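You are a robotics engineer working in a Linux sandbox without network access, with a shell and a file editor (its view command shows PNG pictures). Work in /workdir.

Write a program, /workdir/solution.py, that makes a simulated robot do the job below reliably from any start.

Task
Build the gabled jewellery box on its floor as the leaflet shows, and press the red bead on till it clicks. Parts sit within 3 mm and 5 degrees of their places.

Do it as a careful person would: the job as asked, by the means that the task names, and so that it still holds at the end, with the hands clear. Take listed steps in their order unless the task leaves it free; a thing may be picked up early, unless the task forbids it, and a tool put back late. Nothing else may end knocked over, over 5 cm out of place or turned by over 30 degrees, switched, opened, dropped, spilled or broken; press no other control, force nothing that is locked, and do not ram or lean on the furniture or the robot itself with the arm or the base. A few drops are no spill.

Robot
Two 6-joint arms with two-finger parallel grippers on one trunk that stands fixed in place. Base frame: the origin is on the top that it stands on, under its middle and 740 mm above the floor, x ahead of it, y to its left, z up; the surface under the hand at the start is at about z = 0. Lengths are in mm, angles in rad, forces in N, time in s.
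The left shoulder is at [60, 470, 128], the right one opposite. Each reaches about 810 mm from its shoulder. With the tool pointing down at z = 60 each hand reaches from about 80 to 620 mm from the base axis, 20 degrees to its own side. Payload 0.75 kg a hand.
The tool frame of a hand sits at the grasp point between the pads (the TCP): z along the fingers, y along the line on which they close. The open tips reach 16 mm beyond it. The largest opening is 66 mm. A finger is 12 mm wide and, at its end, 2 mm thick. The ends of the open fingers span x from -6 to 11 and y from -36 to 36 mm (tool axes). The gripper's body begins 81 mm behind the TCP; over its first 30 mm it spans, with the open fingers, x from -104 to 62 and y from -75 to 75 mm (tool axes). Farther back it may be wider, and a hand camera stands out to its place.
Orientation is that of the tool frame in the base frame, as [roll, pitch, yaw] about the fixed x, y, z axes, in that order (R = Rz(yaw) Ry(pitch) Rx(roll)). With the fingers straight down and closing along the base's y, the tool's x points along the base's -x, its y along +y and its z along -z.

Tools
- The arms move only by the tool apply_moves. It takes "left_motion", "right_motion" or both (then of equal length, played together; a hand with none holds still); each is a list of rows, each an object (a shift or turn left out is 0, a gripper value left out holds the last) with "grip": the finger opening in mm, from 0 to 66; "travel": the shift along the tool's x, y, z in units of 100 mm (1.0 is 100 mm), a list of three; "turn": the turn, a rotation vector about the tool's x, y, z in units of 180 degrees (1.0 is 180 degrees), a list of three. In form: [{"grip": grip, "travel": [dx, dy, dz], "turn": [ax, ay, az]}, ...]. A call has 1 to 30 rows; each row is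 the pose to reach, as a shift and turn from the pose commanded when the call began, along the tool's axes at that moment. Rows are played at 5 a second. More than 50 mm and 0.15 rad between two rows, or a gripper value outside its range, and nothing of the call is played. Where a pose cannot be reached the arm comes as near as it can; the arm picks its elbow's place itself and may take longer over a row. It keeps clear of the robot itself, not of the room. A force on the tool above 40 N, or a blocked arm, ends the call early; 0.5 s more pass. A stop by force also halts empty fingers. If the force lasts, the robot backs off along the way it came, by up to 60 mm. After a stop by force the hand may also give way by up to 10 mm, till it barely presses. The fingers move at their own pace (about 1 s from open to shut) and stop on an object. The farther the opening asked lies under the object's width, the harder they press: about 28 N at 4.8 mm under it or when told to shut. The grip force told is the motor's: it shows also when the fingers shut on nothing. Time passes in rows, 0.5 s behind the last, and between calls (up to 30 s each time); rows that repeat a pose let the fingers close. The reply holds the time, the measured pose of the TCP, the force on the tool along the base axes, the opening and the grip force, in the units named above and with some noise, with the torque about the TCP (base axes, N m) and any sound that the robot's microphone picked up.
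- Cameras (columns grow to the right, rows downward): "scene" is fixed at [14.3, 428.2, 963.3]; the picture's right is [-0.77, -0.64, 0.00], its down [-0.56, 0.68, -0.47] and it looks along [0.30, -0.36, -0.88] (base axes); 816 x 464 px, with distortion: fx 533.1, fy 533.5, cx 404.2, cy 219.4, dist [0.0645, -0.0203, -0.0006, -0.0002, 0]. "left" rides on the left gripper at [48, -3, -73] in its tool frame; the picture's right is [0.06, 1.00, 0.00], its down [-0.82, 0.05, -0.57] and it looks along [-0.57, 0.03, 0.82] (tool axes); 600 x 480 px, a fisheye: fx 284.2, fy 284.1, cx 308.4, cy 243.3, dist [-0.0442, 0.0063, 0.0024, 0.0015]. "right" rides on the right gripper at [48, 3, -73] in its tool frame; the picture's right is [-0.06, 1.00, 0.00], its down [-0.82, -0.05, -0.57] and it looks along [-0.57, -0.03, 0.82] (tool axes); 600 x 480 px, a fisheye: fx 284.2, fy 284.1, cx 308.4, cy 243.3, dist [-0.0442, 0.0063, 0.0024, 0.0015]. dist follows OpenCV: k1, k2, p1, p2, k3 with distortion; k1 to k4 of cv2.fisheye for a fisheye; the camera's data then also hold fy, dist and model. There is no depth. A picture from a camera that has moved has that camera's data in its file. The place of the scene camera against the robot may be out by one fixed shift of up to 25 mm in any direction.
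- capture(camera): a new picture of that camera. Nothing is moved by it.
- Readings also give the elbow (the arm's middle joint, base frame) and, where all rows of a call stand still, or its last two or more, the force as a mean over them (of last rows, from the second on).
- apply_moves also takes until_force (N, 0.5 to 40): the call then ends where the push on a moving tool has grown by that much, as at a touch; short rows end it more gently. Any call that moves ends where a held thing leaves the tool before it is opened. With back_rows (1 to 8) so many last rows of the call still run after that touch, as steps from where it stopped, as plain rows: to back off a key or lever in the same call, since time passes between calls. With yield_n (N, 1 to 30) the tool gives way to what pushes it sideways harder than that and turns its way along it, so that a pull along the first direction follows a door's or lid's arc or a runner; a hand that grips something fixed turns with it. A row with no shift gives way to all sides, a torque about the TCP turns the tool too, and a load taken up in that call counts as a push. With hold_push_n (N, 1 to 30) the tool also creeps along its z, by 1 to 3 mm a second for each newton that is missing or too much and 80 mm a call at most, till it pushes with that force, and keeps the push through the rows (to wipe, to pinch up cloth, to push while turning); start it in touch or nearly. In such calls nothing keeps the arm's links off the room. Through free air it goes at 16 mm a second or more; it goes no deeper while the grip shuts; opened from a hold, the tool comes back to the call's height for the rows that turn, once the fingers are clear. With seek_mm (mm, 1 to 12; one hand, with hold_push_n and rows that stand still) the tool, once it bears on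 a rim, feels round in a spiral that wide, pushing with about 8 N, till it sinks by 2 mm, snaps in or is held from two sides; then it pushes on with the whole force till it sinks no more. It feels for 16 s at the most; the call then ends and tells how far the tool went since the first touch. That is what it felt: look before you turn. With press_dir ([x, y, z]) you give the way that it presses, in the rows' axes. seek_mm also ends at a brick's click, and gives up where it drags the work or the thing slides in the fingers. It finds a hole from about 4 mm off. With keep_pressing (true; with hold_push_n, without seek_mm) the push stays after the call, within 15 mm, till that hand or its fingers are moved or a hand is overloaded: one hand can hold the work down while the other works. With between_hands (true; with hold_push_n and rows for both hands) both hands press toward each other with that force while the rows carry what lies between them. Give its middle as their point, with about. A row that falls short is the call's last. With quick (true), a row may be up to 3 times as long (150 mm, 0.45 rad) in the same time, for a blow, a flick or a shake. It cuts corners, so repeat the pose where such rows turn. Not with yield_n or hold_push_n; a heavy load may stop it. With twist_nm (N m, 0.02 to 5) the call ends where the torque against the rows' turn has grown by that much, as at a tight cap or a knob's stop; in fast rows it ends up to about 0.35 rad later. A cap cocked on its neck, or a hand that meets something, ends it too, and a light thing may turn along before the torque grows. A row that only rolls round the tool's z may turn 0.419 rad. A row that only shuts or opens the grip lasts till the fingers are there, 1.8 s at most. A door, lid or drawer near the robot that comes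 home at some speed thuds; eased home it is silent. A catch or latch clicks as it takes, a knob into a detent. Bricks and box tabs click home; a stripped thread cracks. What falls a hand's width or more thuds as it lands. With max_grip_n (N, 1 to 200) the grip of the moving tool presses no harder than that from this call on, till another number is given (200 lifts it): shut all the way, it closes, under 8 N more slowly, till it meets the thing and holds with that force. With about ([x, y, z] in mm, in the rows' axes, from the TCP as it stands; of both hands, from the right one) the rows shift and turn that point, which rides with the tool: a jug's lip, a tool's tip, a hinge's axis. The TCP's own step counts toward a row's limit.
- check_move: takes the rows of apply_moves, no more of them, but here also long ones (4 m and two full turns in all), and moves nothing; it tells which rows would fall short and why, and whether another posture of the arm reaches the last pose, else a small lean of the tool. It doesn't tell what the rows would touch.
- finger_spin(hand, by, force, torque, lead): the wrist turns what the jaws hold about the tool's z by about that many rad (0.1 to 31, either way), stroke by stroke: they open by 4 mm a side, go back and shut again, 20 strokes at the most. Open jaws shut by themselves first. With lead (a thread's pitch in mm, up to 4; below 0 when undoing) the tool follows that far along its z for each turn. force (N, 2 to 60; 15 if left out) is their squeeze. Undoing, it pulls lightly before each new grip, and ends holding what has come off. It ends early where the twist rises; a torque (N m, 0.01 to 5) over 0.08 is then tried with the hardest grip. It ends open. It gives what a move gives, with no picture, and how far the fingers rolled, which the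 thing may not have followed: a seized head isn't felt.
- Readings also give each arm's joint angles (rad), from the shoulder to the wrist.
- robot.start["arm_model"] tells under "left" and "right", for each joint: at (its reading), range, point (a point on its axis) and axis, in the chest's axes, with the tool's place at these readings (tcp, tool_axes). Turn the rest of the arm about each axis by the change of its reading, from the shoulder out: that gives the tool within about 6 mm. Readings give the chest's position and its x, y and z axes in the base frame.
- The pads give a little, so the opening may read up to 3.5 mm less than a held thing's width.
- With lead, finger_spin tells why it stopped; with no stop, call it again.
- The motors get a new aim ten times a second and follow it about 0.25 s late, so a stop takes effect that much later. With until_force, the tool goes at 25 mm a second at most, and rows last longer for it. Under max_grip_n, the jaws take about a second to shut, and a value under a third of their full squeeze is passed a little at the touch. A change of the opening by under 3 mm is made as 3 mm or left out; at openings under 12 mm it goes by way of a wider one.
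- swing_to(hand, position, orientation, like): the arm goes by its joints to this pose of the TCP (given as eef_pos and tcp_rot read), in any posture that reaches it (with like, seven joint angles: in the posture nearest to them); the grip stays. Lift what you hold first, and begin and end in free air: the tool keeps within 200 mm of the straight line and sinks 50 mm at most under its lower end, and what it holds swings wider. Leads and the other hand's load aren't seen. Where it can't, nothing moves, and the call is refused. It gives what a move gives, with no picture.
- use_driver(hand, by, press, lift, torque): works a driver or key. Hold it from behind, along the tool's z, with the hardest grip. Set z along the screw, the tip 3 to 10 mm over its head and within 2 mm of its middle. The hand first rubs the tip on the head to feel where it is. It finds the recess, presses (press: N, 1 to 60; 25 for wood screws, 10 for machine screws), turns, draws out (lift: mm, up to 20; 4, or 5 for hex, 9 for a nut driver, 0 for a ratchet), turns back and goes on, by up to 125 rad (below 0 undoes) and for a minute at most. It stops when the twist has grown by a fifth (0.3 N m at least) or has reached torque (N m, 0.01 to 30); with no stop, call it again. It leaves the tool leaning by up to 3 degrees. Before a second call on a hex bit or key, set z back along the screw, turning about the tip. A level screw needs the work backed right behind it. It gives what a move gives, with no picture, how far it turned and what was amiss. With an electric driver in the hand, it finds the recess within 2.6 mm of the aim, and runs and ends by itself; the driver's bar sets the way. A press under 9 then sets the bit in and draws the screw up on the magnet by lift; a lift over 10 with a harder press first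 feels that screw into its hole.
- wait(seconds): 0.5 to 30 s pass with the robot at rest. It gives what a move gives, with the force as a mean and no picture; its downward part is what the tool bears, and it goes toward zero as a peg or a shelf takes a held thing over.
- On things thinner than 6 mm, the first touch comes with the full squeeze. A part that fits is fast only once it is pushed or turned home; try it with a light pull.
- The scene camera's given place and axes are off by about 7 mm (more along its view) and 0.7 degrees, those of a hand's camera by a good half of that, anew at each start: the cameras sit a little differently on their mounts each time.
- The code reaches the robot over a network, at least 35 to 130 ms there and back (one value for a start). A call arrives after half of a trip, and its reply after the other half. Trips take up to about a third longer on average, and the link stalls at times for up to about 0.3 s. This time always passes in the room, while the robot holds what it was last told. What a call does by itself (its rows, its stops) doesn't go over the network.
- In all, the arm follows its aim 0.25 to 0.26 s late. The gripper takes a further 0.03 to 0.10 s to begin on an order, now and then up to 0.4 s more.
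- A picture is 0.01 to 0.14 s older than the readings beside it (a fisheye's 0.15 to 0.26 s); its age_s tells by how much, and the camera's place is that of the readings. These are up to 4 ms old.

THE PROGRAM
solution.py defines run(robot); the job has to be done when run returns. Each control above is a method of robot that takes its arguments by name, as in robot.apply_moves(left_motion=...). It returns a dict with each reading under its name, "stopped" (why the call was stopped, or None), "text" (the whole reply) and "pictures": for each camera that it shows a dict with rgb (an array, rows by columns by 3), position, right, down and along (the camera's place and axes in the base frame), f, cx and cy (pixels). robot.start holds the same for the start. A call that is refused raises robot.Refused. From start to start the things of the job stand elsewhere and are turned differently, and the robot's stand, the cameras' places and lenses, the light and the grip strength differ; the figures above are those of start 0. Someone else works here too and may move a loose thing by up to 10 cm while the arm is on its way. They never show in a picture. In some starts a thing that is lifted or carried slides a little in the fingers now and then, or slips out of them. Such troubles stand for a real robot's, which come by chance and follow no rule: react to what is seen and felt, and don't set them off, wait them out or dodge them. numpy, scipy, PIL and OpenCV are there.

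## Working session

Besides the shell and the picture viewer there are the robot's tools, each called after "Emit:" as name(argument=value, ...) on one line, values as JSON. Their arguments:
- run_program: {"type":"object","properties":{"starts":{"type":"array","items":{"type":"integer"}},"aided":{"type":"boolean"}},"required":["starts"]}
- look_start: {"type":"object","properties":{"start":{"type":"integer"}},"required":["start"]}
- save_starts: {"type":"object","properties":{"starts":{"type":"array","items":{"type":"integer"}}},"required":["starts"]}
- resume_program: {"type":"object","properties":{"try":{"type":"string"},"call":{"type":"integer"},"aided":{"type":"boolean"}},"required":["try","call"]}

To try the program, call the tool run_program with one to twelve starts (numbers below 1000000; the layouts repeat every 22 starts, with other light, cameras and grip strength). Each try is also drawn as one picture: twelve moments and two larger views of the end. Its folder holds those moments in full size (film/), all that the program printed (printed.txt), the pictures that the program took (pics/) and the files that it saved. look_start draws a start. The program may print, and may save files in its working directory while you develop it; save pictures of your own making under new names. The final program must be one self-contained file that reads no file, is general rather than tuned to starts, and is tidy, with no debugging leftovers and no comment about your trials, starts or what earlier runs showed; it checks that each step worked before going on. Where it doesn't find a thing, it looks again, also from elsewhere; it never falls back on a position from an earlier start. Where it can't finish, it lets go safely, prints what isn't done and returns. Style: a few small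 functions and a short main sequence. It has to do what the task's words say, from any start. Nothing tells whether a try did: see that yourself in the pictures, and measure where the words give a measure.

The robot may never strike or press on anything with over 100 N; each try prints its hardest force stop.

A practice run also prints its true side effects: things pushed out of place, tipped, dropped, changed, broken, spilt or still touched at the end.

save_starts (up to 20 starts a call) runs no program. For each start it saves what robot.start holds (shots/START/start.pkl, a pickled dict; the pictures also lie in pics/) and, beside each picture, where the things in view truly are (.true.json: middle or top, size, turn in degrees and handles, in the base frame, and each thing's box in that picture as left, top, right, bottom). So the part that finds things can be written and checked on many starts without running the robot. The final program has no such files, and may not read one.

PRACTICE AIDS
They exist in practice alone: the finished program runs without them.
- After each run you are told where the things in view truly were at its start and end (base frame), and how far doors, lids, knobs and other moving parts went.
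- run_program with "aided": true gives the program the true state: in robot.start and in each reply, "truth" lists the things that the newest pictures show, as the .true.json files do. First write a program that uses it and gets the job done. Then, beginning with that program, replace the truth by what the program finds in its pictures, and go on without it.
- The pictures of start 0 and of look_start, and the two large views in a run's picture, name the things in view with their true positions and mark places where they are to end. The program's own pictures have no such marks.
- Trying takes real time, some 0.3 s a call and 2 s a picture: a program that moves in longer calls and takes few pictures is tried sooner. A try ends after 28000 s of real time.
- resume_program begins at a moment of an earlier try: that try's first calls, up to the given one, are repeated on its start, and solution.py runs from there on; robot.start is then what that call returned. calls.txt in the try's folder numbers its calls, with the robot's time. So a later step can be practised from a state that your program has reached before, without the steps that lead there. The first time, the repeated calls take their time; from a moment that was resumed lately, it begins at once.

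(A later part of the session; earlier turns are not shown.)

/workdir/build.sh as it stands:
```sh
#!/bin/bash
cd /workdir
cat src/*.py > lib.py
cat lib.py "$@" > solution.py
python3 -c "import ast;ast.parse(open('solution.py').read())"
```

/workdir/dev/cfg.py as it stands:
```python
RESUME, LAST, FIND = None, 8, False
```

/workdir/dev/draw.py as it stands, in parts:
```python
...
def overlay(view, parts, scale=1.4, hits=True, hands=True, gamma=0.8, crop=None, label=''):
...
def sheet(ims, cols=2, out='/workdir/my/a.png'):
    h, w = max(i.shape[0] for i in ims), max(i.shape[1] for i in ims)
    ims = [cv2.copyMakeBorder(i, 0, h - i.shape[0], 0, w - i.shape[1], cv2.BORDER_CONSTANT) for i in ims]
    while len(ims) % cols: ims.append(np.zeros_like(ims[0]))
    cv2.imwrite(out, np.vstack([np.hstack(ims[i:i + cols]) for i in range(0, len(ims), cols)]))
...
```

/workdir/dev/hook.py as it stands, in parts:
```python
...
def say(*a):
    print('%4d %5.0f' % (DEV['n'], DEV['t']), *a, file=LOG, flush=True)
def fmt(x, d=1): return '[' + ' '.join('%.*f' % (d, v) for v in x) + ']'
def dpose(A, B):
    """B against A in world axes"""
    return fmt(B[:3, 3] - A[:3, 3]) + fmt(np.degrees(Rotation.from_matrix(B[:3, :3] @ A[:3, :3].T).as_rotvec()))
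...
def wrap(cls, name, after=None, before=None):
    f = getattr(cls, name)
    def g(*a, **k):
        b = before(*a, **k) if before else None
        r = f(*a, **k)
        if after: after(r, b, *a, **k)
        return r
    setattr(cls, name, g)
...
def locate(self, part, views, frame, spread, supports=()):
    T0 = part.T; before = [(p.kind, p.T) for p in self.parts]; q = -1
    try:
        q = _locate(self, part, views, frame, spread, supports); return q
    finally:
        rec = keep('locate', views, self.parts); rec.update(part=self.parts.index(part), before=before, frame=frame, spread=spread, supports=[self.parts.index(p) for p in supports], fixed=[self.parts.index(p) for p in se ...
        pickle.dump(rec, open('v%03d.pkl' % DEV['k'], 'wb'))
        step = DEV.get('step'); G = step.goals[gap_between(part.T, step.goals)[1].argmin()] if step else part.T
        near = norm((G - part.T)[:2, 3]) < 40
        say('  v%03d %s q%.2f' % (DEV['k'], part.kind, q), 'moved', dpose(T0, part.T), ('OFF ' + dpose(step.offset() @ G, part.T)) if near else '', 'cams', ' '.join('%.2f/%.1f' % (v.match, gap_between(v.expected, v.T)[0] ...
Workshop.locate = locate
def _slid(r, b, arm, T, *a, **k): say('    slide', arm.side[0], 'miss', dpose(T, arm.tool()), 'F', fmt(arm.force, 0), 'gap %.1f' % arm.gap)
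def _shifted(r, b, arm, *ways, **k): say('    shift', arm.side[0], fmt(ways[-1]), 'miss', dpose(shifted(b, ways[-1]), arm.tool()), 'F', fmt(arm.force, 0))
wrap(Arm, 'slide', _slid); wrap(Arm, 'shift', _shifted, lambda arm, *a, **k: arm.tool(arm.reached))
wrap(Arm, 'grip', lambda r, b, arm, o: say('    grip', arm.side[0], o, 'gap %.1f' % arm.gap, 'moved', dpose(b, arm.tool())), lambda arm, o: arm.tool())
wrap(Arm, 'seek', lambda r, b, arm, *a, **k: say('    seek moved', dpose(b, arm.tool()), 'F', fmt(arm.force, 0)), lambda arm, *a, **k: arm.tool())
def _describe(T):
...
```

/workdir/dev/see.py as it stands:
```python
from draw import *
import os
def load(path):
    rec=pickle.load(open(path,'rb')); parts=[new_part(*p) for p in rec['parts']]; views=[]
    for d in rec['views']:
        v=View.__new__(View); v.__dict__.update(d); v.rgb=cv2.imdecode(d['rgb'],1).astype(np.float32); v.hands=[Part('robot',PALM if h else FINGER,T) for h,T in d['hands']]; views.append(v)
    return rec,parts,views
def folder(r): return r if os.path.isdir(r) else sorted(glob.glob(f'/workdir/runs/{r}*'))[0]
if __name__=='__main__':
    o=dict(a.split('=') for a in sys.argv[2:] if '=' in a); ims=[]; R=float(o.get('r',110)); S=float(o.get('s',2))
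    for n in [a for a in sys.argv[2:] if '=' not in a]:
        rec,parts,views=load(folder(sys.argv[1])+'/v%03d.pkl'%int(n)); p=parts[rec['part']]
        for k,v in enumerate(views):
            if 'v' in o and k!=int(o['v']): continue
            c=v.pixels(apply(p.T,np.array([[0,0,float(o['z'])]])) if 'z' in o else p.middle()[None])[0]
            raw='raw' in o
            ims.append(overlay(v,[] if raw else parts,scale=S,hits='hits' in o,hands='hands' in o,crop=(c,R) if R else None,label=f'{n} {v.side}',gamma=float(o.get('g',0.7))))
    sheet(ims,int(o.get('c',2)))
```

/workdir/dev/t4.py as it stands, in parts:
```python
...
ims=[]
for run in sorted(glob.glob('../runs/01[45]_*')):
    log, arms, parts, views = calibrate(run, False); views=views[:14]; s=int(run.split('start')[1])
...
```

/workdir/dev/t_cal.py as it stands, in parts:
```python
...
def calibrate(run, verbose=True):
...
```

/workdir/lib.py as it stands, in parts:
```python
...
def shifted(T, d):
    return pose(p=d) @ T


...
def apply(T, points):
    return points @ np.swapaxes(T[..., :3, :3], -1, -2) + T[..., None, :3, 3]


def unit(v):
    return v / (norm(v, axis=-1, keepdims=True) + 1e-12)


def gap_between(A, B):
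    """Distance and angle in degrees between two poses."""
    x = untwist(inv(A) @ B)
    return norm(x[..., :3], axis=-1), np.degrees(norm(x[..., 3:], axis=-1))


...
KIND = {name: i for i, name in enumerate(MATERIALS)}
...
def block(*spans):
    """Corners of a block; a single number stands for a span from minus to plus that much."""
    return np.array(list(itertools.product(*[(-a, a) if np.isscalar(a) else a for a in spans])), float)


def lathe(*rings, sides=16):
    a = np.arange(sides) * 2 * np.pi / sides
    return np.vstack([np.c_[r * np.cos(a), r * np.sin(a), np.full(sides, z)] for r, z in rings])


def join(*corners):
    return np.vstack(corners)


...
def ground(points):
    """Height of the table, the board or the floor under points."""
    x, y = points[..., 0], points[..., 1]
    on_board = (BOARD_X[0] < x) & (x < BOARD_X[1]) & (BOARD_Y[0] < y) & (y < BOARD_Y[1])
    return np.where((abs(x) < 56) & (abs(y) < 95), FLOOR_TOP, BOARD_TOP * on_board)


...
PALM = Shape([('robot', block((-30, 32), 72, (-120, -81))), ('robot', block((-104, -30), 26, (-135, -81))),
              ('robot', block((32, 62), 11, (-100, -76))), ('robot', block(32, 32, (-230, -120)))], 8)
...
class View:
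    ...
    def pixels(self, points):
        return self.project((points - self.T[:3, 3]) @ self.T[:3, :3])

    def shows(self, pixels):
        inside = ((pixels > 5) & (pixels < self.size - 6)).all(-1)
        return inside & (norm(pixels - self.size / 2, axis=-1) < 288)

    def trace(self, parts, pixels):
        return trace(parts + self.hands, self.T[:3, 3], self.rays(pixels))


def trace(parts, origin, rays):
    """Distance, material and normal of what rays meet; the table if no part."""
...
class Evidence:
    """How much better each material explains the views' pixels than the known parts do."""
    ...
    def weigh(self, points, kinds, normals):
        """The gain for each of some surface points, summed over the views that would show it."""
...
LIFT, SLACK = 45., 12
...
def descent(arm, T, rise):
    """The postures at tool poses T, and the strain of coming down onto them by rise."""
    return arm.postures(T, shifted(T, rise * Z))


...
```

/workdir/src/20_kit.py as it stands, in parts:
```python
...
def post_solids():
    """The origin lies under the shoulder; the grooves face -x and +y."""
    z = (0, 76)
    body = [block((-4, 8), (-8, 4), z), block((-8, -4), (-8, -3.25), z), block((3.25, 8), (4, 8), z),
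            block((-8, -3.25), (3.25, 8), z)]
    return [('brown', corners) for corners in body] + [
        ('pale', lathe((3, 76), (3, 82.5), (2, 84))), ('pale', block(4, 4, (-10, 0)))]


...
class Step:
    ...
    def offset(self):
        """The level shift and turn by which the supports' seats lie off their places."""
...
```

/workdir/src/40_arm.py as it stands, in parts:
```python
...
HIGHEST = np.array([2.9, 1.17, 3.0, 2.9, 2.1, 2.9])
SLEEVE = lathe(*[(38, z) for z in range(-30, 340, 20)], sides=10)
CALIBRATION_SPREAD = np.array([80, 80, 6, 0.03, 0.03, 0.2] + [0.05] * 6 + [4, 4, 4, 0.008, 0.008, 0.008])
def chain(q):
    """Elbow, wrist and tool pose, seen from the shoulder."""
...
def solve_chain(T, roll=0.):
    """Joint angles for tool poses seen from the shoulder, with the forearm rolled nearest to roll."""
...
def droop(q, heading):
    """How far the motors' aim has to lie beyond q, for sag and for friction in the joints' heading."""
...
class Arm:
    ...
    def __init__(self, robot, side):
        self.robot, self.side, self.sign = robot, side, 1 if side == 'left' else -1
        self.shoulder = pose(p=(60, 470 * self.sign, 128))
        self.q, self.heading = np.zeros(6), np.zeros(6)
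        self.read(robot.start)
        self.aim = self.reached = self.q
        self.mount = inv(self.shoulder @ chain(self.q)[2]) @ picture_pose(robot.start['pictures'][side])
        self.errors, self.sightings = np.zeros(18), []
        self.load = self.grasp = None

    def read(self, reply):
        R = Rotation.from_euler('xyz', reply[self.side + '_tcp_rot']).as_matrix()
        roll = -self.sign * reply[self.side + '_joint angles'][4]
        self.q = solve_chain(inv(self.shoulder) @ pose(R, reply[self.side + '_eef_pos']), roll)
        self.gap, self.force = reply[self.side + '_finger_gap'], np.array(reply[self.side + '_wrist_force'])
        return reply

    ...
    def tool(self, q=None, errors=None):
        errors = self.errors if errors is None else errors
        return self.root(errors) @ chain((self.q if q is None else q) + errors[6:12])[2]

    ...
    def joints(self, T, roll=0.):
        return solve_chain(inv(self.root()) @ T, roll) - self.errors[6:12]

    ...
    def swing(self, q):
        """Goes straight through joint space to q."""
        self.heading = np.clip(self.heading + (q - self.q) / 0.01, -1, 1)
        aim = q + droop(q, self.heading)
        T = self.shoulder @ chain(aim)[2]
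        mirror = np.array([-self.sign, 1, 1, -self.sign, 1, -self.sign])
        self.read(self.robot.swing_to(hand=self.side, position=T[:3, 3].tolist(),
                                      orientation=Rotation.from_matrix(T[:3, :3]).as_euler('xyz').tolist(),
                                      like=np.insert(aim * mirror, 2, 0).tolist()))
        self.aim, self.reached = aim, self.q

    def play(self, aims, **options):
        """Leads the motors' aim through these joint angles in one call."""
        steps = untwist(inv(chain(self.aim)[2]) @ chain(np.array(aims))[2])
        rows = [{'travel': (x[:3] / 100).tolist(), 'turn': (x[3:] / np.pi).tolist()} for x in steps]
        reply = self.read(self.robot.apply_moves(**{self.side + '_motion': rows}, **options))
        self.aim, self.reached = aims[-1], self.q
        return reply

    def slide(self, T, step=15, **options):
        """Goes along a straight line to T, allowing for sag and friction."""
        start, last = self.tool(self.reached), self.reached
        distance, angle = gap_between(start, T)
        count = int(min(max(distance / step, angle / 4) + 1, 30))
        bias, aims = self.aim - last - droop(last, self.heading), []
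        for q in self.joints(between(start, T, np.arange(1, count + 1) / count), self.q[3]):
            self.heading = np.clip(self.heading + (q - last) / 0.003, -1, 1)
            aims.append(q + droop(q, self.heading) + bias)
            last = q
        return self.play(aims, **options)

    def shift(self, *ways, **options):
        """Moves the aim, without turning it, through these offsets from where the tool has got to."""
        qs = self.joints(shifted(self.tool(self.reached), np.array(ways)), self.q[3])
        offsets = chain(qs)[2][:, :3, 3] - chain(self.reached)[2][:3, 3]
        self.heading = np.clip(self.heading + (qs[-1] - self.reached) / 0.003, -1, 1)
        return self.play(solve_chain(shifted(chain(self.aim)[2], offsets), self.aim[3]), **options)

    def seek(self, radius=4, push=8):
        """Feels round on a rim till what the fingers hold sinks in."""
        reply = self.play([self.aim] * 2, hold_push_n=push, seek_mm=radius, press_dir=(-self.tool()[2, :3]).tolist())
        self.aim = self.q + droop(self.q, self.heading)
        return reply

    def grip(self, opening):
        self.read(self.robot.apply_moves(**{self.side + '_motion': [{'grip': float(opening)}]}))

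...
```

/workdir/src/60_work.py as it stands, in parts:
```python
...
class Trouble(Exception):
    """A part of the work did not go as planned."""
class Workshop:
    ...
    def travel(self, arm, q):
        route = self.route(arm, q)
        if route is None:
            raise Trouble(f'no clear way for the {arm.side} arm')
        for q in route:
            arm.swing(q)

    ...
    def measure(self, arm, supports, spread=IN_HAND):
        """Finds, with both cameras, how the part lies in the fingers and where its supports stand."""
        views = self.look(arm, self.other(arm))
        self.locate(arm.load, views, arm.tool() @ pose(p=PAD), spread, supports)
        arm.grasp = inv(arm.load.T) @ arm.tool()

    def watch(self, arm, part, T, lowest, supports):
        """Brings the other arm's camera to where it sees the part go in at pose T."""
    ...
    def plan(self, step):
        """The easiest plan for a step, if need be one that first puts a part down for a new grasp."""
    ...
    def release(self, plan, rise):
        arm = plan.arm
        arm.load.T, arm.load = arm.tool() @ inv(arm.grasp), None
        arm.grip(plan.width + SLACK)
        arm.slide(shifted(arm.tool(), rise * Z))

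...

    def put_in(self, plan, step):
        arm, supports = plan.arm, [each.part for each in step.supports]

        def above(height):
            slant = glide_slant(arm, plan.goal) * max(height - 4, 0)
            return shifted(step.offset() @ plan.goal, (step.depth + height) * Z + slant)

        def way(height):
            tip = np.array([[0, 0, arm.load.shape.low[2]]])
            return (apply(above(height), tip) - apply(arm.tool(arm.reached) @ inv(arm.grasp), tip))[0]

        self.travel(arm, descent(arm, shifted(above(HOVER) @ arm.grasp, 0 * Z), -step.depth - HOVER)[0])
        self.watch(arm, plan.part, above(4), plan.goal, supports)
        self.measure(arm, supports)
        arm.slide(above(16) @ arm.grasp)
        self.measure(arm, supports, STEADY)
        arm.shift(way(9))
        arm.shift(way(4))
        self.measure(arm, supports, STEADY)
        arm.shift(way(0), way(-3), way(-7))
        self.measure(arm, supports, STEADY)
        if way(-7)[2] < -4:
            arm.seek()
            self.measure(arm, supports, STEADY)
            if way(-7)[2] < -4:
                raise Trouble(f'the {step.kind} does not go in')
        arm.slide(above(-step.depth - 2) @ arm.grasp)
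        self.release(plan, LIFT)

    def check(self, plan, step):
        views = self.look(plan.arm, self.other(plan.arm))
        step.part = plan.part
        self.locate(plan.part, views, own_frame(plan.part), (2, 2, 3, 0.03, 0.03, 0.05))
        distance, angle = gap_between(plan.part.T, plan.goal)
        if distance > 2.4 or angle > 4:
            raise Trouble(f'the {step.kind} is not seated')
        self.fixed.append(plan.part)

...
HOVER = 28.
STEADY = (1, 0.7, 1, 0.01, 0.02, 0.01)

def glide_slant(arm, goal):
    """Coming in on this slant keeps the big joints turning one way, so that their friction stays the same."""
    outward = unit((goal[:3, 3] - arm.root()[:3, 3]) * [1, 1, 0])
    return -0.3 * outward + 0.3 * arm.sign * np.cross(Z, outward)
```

```bash
cd /workdir && cut -c1-330 runs/016_start13/log.txt | head -40; cd dev; python3 see.py 016 3 5 6 r=100 s=2.2 c=3 raw=1
```

```text
  46    59 calibrated ['0.65', '0.76', '0.73', '0.76', '0.77', '0.80', '0.70', '0.75', '0.79', '0.75', '0.79', '0.86', '0.75', '0.80'] cpu 3
  46    59 STEP 0 post
  46    59 TAKE post left [-79 382 23] az-90 t60 -> [41 -80 28] az-90 t60 cost 0.10 cpu 4
  47    61     grip l 28 gap 28.0 moved [0.0 0.4 0.3][0.1 -0.1 0.0]
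  50    65   v002 post q0.57 moved [-0.1 -0.4 0.4][0.2 0.1 0.0]  cams 0.55/0.2
  51    66     slide l miss [0.2 0.1 -0.3][0.1 -0.1 0.2] F [1 1 3] gap 28.0
  52    67     slide l miss [-0.0 -1.3 0.6][-0.1 -0.1 -0.0] F [2 1 2] gap 28.0
  53    68     grip l 0 gap 15.4 moved [-0.6 -0.1 -1.0][-0.2 0.5 -0.1]
  54    69     slide l miss [-2.1 -0.3 0.2][-0.1 -0.2 -0.5] F [-2 -1 -3] gap 15.4
  59    78   watch [-150 -106 125] az11 t55
  62    79   v003 post q0.66 moved [0.6 0.6 0.5][-0.0 -1.2 0.3] OFF [1.6 7.7 39.0][-0.1 -1.4 -0.1] cams 0.71/0.5 0.69/0.5
  63    80     slide l miss [0.6 0.9 0.3][0.3 0.1 0.0] F [-7 9 -0] gap 15.4
  66    81   v004 post q0.64 moved [0.2 -0.3 0.3][-0.1 -0.1 0.1] OFF [2.8 5.5 26.9][0.1 0.0 0.2] cams 0.70/0.6 0.69/0.5
  67    82     shift l [-1.6 -3.8 -7.7] miss [3.6 2.5 0.3][0.1 0.6 0.4] F [-6 8 2]
  68    83     shift l [-3.6 -4.6 -5.3] miss [2.6 1.6 0.5][-0.1 -0.0 0.2] F [-5 8 2]
  71    84   v005 post q0.62 moved [-0.3 0.0 -0.0][0.1 0.1 0.1] OFF [2.5 1.1 14.5][0.2 0.6 0.8] cams 0.70/0.7 0.71/0.4
  72    86     shift l [-2.4 -1.6 -11.5] miss [0.7 -2.9 8.2][-0.9 -0.7 -0.0] F [-1 1 4]
  75    87   v006 post q0.60 moved [0.3 -0.1 -0.0][-0.2 -0.0 0.1] OFF [1.7 -4.1 11.3][-0.9 0.0 0.8] cams 0.70/0.7 0.70/0.4
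  76   105    >> apply_moves None left joints allow a turn about the tool's z of: [1.571, -4.538] | the left tool went since the first touch: [-0.1, 1.0, -3.5]
  76   105     seek moved [0.2 -0.4 -3.7][-1.7 -0.5 0.3] F [-0 0 9]
  79   106   v007 post q0.61 moved [-0.4 0.4 3.4][-0.0 0.3 0.1] OFF [2.2 -5.7 11.1][-2.6 -0.1 1.2] cams 0.68/0.7 0.69/0.5
  79   106 Traceback (most recent call last):
  File "solution.py", line 1286, in run
    shop.install(steps[k])
    ~~~~~~~~~~~~^^^^^^^^^^
  File "solution.py", line 1187, in install
    self.put_in(plan, step)
    ~~~~~~~~~~~^^^^^^^^^^^^
  File "solution.py", line 1167, in put_in
    raise Trouble(f'the {step.kind} does not go in')
<run_path>.Trouble: the post does not go in
```

View /workdir/my/a.png

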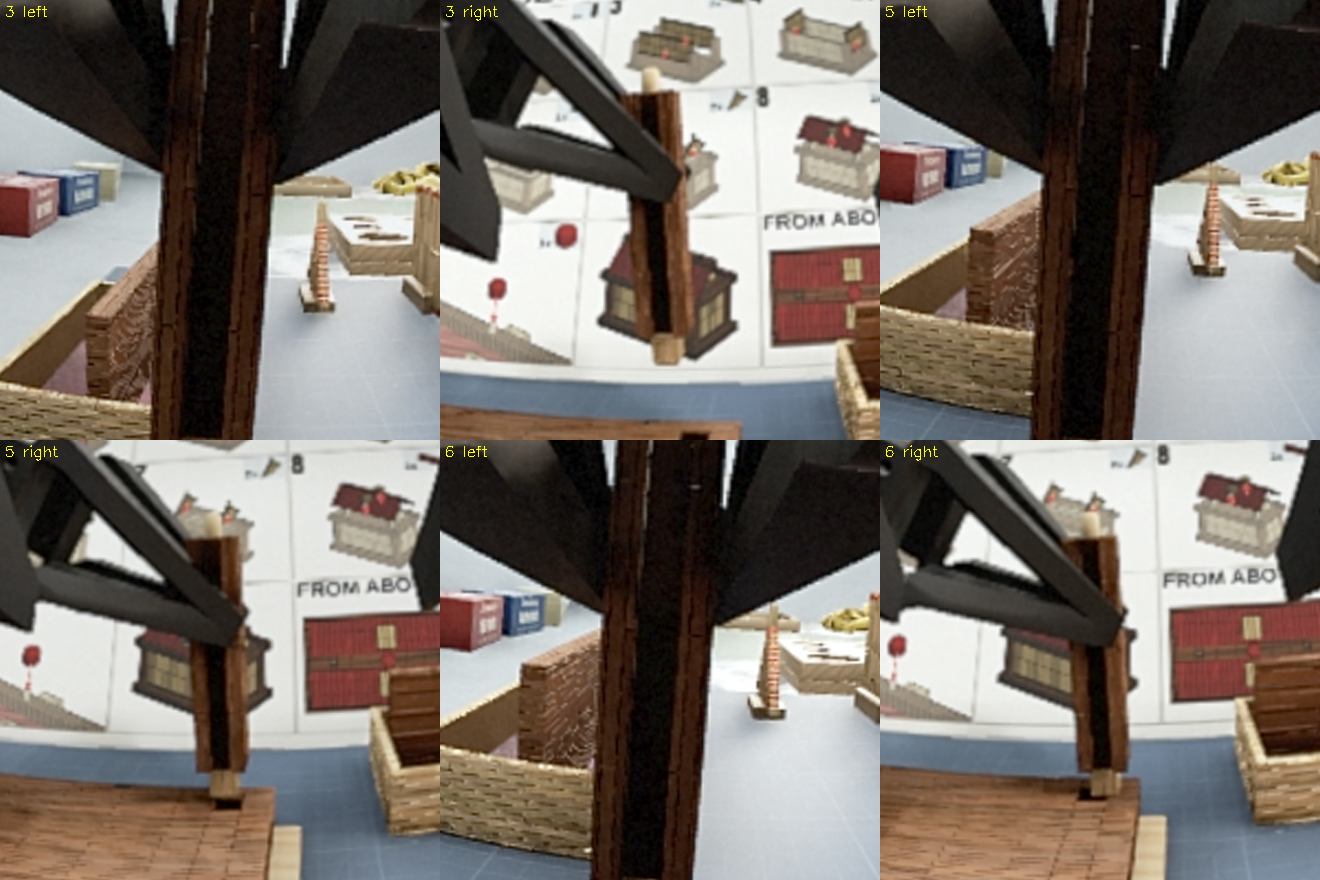

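```bash
cd /workdir/dev; python3 - <<'E'
from see import *
ims=[]
for n in (4,5,6):
    rec,parts,views=load(folder('016')+'/v%03d.pkl'%n); p=parts[rec['part']]
    for v in views:
        c=v.pixels(apply(p.T,np.array([[0,0,-7.]])))[0]; R=60 if v.side=='left' else 30
        if n==5: ims.append(overlay(v,[],scale=200/R,hits=False,hands=False,crop=(c,R),gamma=0.6))
        if n>4: ims.append(overlay(v,parts,scale=200/R,hits=False,hands=False,crop=(c,R),gamma=0.6))
sheet(ims,3)
E
```

```text
(no output)
```

View /workdir/my/a.png

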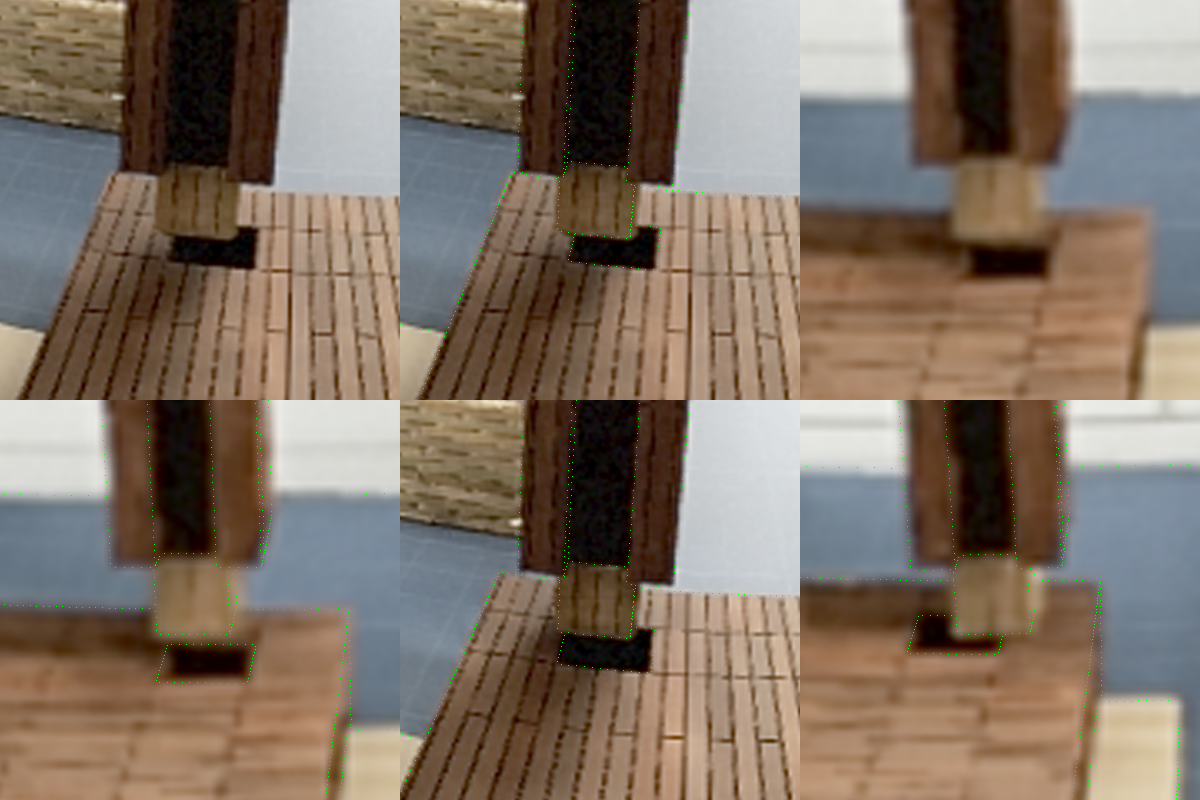

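```bash
cd /workdir/dev; python3 - <<'E'
from see import *
ims=[]
for n in (3,4,5):
    rec,parts,views=load(folder('016')+'/v%03d.pkl'%n); p=parts[rec['part']]; v=views[0]
    # rectified view of the plane y=+4.3 of the post, 20 px per mm
    xs,zs=np.meshgrid(np.arange(10,-10,-0.05),np.arange(4,-14,-0.05)); P=apply(p.T,np.c_[xs.ravel(),np.full(xs.size,4.3),zs.ravel()])
    im=cv2.remap(v.rgb,v.pixels(P).reshape(xs.shape+(2,)).astype(np.float32),None,cv2.INTER_CUBIC); im=(255*(np.clip(im,0,255)/255)**0.6).astype(np.uint8)[:,:,::-1].copy()
    for x in range(0,400,20): im[:6 if x%100 else 14,x]=(0,255,0); im[-6 if x%100 else -14:,x]=(0,255,0)
    for z in range(0,360,20): im[z,:6 if (z-80)%100 else 14]=(0,255,0)
    ims.append(im)
sheet(ims,3)
E
```

```text
(no output)
```

View /workdir/my/a.png

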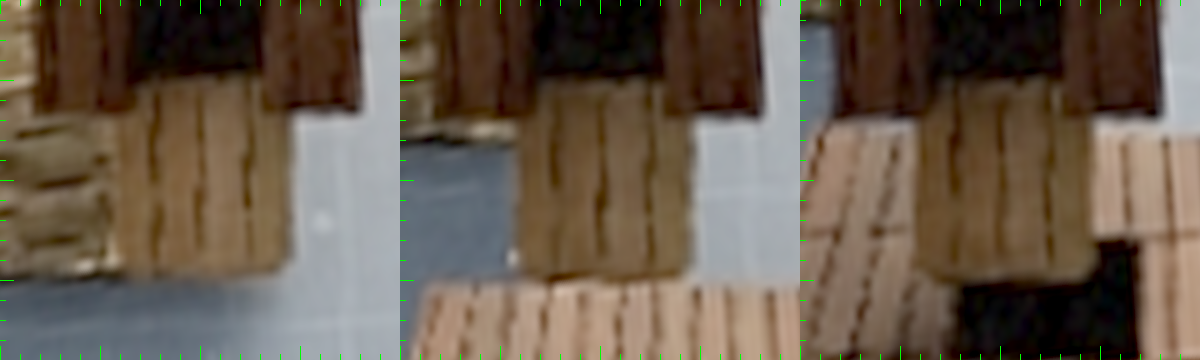

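```bash
cd /workdir && python3 - <<'E'
s=open('src/20_kit.py').read()
s=s.replace("""        ('pale', lathe((3, 76), (3, 82.5), (2, 84))), ('pale', block(4, 4, (-10, 0)))]""","""        ('dark', block((-4.02, -3), 3.25, (0.1, 75.9))), ('dark', block(3.25, (3, 4.02), (0.1, 75.9))),
        ('pale', lathe((3, 76), (3, 82.5), (2, 84))), ('pale', block(4.4, 4.4, (-10, 0)))]""")
open('src/20_kit.py','w').write(s)
s=open('src/40_arm.py').read()
s=s.replace("self.aim = self.reached = self.q","self.aim = self.q").replace("self.aim, self.reached = aim, self.q","self.aim = aim").replace("self.aim, self.reached = aims[-1], self.q","self.aim = aims[-1]")
s=s.replace("start, last = self.tool(self.reached), self.reached","start, last = self.tool(), self.q")
i,j=s.index("    def shift("),s.index("    def grip(")
s=s[:i]+'''    def aims_for(self, ways):
        """Aims that shift the tool by these offsets, and do not turn it."""
        qs = self.joints(shifted(self.tool(), ways), self.q[3])
        return solve_chain(shifted(chain(self.aim)[2], chain(qs)[2][..., :3, 3] - chain(self.q)[2][:3, 3]), self.aim[3])

    def shift(self, way, step=3, **options):
        count = int(norm(way) / step) + 1
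        return self.play(self.aims_for(np.outer(np.arange(1, count + 1) / count, way)), **options)

    def run_up(self, aim):
        """Backs off and comes in to an aim with each joint in its heading, so that friction acts alike each time."""
        self.play([aim - share * self.heading * RUN_UP for share in (1, 1, 0.5, 0.15, 0)])

    def come_down(self, T):
        """Goes to T, with each joint turning the way in which it will go on when the tool sinks."""
        q = self.joints(T, self.q[3])
        bias = self.aim - self.q - droop(self.q, self.heading)
        self.heading = np.sign(self.joints(shifted(T, -Z), q[3]) - q)
        self.run_up(q + droop(q, self.heading) + bias)

'''+s[j:]
s=s.replace("SLEEVE =","RUN_UP = np.radians([1, 2.1, 1.5, 1, 1, 1])\nSLEEVE =",1)
open('src/40_arm.py','w').write(s)
s=open('src/60_work.py').read()
i,j=s.index("    def put_in("),s.index("    def check(")
s=s[:i]+'''    def put_in(self, plan, step):
        arm, supports = plan.arm, [each.part for each in step.supports]

        def above(height):
            return shifted(step.offset() @ plan.goal, (step.depth + height) * Z)

        def way(height):
            tip = np.array([[0, 0, arm.load.shape.low[2]]])
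            return (apply(above(height), tip) - apply(arm.tool() @ inv(arm.grasp), tip))[0]

        self.travel(arm, descent(arm, above(HOVER) @ arm.grasp, -step.depth - HOVER)[0])
        self.watch(arm, plan.part, above(4), plan.goal, supports)
        self.measure(arm, supports)
        for attempt in range(6):
            arm.come_down(above(6) @ arm.grasp)
            self.measure(arm, supports, STEADY)
            for k in range(5):
                if gap_between(arm.load.T, above(0))[1] > 0.7 and k < 2:
                    arm.come_down(above(6) @ arm.grasp)
                elif norm(way(0)[:2]) > 0.5 + 0.1 * k or not -6 < way(0)[2] < -1:
                    arm.run_up(arm.aims_for(way(3.5)))
                else:
                    break
                self.measure(arm, supports, STEADY)
            arm.shift(way(-5.5))
            self.measure(arm, supports, STEADY)
            if way(0)[2] > 2.5:
                break
            arm.slide(above(12) @ arm.grasp)
        else:
            raise Trouble(f'the {step.kind} does not go in')
        arm.slide(shifted(arm.tool(), way(-step.depth - 2)), 8)
        self.release(plan, LIFT)

'''+s[j:]
s=s[:s.index("\n\ndef glide_slant")]
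open('src/60_work.py','w').write(s)
s=open('dev/hook.py').read()
s=s.replace("def _shifted(r, b, arm, *ways, **k): say('    shift', arm.side[0], fmt(ways[-1]), 'miss', dpose(shifted(b, ways[-1]), arm.tool()), 'F', fmt(arm.force, 0))","def _shifted(r, b, arm, way, *a, **k): say('    shift', arm.side[0], fmt(way), 'miss', dpose(shifted(b, way), arm.tool()), 'F', fmt(arm.force, 0))")
s=s.replace("arm.tool(arm.reached))","arm.tool())")
s=s.replace("wrap(Arm, 'seek', lambda r, b, arm, *a, **k: say('    seek moved', dpose(b, arm.tool()), 'F', fmt(arm.force, 0)), lambda arm, *a, **k: arm.tool())","wrap(Arm, 'come_down', None, lambda arm, T: say('    come_down'))")
s=s.replace("'moved', dpose(T0, part.T), ('OFF ' + dpose(step.offset() @ G, part.T)) if near else '', 'cams', ' '.join('%.2f/%.1f' % (v.match, gap_between(v.expected, v.T)[0]) for v in views))","'d%.1f/%.1f' % gap_between(T0, part.T), ('OFF ' + dpose(step.offset() @ G, part.T)) if near else '', ' '.join('%.2f/%.1f' % (v.match, gap_between(v.expected, v.T)[0]) for v in views))")
open('dev/hook.py','w').write(s)
E
./build.sh dev/cfg.py dev/hook.py
```

```text
(no output)
```

Emit:
run_program(starts=[13])

```text
start 13: the program ran to its end; ended at 78 s after 60 calls; force stops 0; side effects: none; picture: runs/017_start13/film.png
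truly, at the start (base frame, mm): grooved post middle [434.0, 312.0, 60.0], turned -90.0 degrees; grooved post middle [376.0, 312.0, 60.0], turned -90.0 degrees; grooved post middle [318.0, 312.0, 60.0], turned -90.0 degrees; grooved post middle [260.0, 312.0, 60.0], turned -90.0 degrees; long wall middle [264.0, -275.0, 50.0], turned -90.0 degrees; short wall middle [264.0, -422.0, 50.0], turned -90.0 degrees; long wall middle [206.0, -275.0, 50.0], turned -90.0 degrees; short wall middle [206.0, -422.0, 50.0], turned -90.0 degrees; ring insert middle [416.0, -275.0, 38.0], turned -90.0 degrees; eaves frame middle [412.0, 170.0, 24.0], turned -90.0 degrees; pointed gable middle [334.0, -422.0, 45.0], turned -90.0 degrees; pointed gable middle [409.0, -422.0, 45.0], turned -90.0 degrees; roof panel middle [303.0, 170.0, 25.0], turned -90.0 degrees; roof panel middle [215.0, 170.0, 25.0], turned -90.0 degrees; ridge beam middle [140.0, -35.0, 11.0], turned 76.0 degrees; ridge bead middle [112.0, 123.0, 8.0], turned -144.0 degrees
truly, at the end (base frame, mm): grooved post middle [434.0, 312.0, 60.0], turned -90.0 degrees; grooved post middle [376.0, 312.0, 60.0], turned -90.0 degrees; grooved post middle [318.0, 312.0, 60.0], turned -90.0 degrees; grooved post middle [485.0, -38.0, 8.0], turned -179.0 degrees; long wall middle [264.0, -275.0, 50.0], turned -90.0 degrees; short wall middle [264.0, -422.0, 50.0], turned -90.0 degrees; long wall middle [206.0, -275.0, 50.0], turned -90.0 degrees; short wall middle [206.0, -422.0, 50.0], turned -90.0 degrees; ring insert middle [416.0, -275.0, 38.0], turned -90.0 degrees; eaves frame middle [412.0, 170.0, 24.0], turned -90.0 degrees; pointed gable middle [334.0, -422.0, 45.0], turned -90.0 degrees; pointed gable middle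 [409.0, -422.0, 45.0], turned -90.0 degrees; roof panel middle [303.0, 170.0, 25.0], turned -90.0 degrees; roof panel middle [215.0, 170.0, 25.0], turned -90.0 degrees; ridge beam middle [140.0, -35.0, 11.0], turned 76.0 degrees; ridge bead middle [112.0, 123.0, 8.0], turned -144.0 degrees
FAILED 60 Trouble('the post is not where it was')
```

```bash
cd /workdir; grep -v "grip\|slide" runs/017_start13/log.txt | cut -c1-200 | head -90
```

```text
  46    60 calibrated ['0.64', '0.70', '0.72', '0.78', '0.70', '0.80', '0.63', '0.75', '0.81', '0.75', '0.79', '0.85', '0.75', '0.80'] cpu 4
  46    60 STEP 0 post
  46    60 TAKE post left [-79 382 23] az-90 t60 -> [41 -80 28] az-90 t60 cost 0.10 cpu 4
  50    65   v002 post q0.71 d0.5/0.2  0.64/0.6
  56    73    >> swing_to stopped (left hand): the held thing left the tool; the commanded pose is now the measured one heard: thud | stopped (left hand): the held thing left the tool; the commanded p
  57    76   watch [-149 -106 125] az10 t54
  60    77   v003 post q-1.00 d0.0/0.0  0.45/0.5 0.72/0.6
  60    77 Traceback (most recent call last):
  File "solution.py", line 1294, in run
    shop.install(steps[k])
    ~~~~~~~~~~~~^^^^^^^^^^
  File "solution.py", line 1201, in install
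    self.put_in(plan, step)
    ~~~~~~~~~~~^^^^^^^^^^^^
  File "solution.py", line 1163, in put_in
    self.measure(arm, supports)
    ~~~~~~~~~~~~^^^^^^^^^^^^^^^
  File "solution.py", line 1091, in measure
    self.locate(arm.load, views, arm.tool() @ pose(p=PAD), spread, supports)
    ~~~~~~~~~~~^^^^^^^^^^^^^^^^^^^^^^^^^^^^^^^^^^^^^^^^^^^^^^^^^^^^^^^^^^^^^
  File "solution.py", line 1252, in locate
    q = _locate(self, part, views, frame, spread, supports); return q
  File "solution.py", line 1085, in locate
    raise Trouble(f'the {part.kind} is not where it was')
<run_path>.Trouble: the post is not where it was
```

```bash
cd /workdir && head -12 runs/017_start13/log.txt | cut -c1-420; sed -n 47,58p runs/017_start13/calls.txt; sed -n 47,58p runs/016_start13/calls.txt | tr '\n' ';'
```

```text
  46    60 calibrated ['0.64', '0.70', '0.72', '0.78', '0.70', '0.80', '0.63', '0.75', '0.81', '0.75', '0.79', '0.85', '0.75', '0.80'] cpu 4
  46    60 STEP 0 post
  46    60 TAKE post left [-79 382 23] az-90 t60 -> [41 -80 28] az-90 t60 cost 0.10 cpu 4
  47    61     grip l 28 gap 28.0 moved [0.1 -0.2 0.1][-0.3 -0.0 0.1]
  50    65   v002 post q0.71 d0.5/0.2  0.64/0.6
  51    66     slide l miss [0.7 0.3 1.4][-0.0 -0.4 0.3] F [1 -0 2] gap 28.0
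  52    67     slide l miss [0.1 -0.2 -1.4][-0.2 -0.1 0.4] F [-0 1 2] gap 28.0
  53    68     grip l 0 gap 15.4 moved [-1.0 0.3 -1.0][0.2 0.4 -0.2]
  54    70     slide l miss [-0.7 0.1 1.2][0.1 -0.2 -0.6] F [-1 -1 -3] gap 15.4
  56    73    >> swing_to stopped (left hand): the held thing left the tool; the commanded pose is now the measured one heard: thud | stopped (left hand): the held thing left the tool; the commanded pose is now the measured one
  57    76   watch [-149 -106 125] az10 t54
  60    77   v003 post q-1.00 d0.0/0.0  0.45/0.5 0.72/0.6
47 61.4 s apply_moves
48 63.9 s swing_to
49 64.9 s wait
50 65.0 s capture
51 66.1 s apply_moves
52 67.2 s apply_moves
53 68.2 s apply_moves
54 69.5 s apply_moves
55 71.0 s swing_to
56 73.2 s swing_to
57 76.3 s swing_to
58 77.4 s wait
47 61.1 s apply_moves;48 63.6 s swing_to;49 64.7 s wait;50 64.7 s capture;51 66.0 s apply_moves;52 66.8 s apply_moves;53 67.8 s apply_moves;54 69.1 s apply_moves;55 70.4 s swing_to;56 72.8 s swing_to;57 73.8 s swing_to;58 77.1 s swing_to;
```

View /workdir/runs/017_start13/film.png

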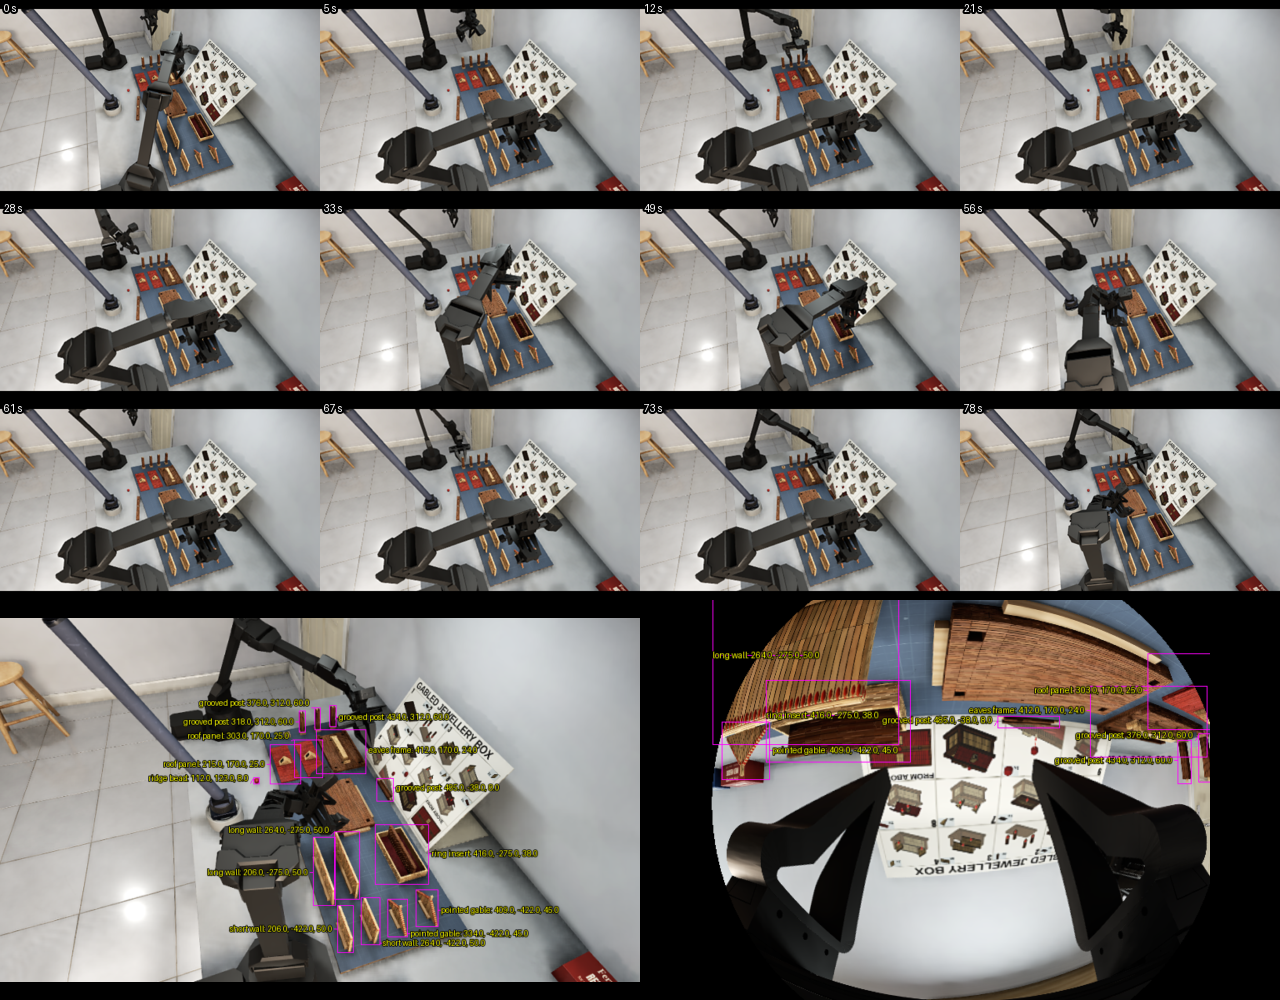

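```bash
cd /workdir/dev && cat > mkviews.py <<'E'
from t_cal import *
for run in sorted(glob.glob('../runs/01[45]_*')):
    log, arms, parts, views = calibrate(run, False); views=views[:14]; s=int(run.split('start')[1])
    for v in views: v.expected=v.T; v.spread=np.repeat((0.3,0.001),3)
    pickle.dump(dict(parts=[(p.kind,p.T) for p in parts],views=[dict(rgb=cv2.imencode('.png', v.rgb.astype(np.uint8))[1], focus=v.focus, centre=v.centre, lens=v.lens, T=v.T, expected=v.expected, spread=v.spread, size=v.size, side='x', hands=[(h.shape is PALM, h.T) for h in v.hands]) for v in views]),open(f'/workdir/my/survey{s}.pkl','wb'))
E
export OMP_NUM_THREADS=1; time python3 mkviews.py; python3 - <<'E'
from see import *
ims=[]
for s,kind in ((0,'brown'),(4,'brown'),(7,'red')):
    rec,parts,views=load(f'/workdir/my/survey{s}.pkl'); ev=Evidence(views,parts)
    g=np.mgrid[170:-330:-2,480:-480:-2,0:1]; P=g.reshape(3,-1).T.astype(float); P[:,2]=ground(P)+9
    w=ev.weigh(P,KIND[kind],Z).reshape(g.shape[1:3]); im=cv2.applyColorMap(np.clip(128+w*10,0,255).astype(np.uint8),cv2.COLORMAP_TURBO)
    col=[]
    for v in views:
        px=v.pixels(P); ok=v.shows(px); d,k,_=trace(v.hands,v.T[:3,3],unit(P-v.T[:3,3])); ok&=k!=KIND['robot']; c=cv2.remap(v.rgb,px.reshape(g.shape[1:3]+(2,)).astype(np.float32),None,cv2.INTER_LINEAR); c[~ok.reshape(g.shape[1:3])]=np.nan; col.append(c)
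    ims+=[im,np.nan_to_num(np.nanmedian(col,0)).astype(np.uint8)[:,:,::-1]]
sheet(ims,2)
E
```

```text
real	1m7.845s
user	1m6.594s
sys	0m1.084s
```

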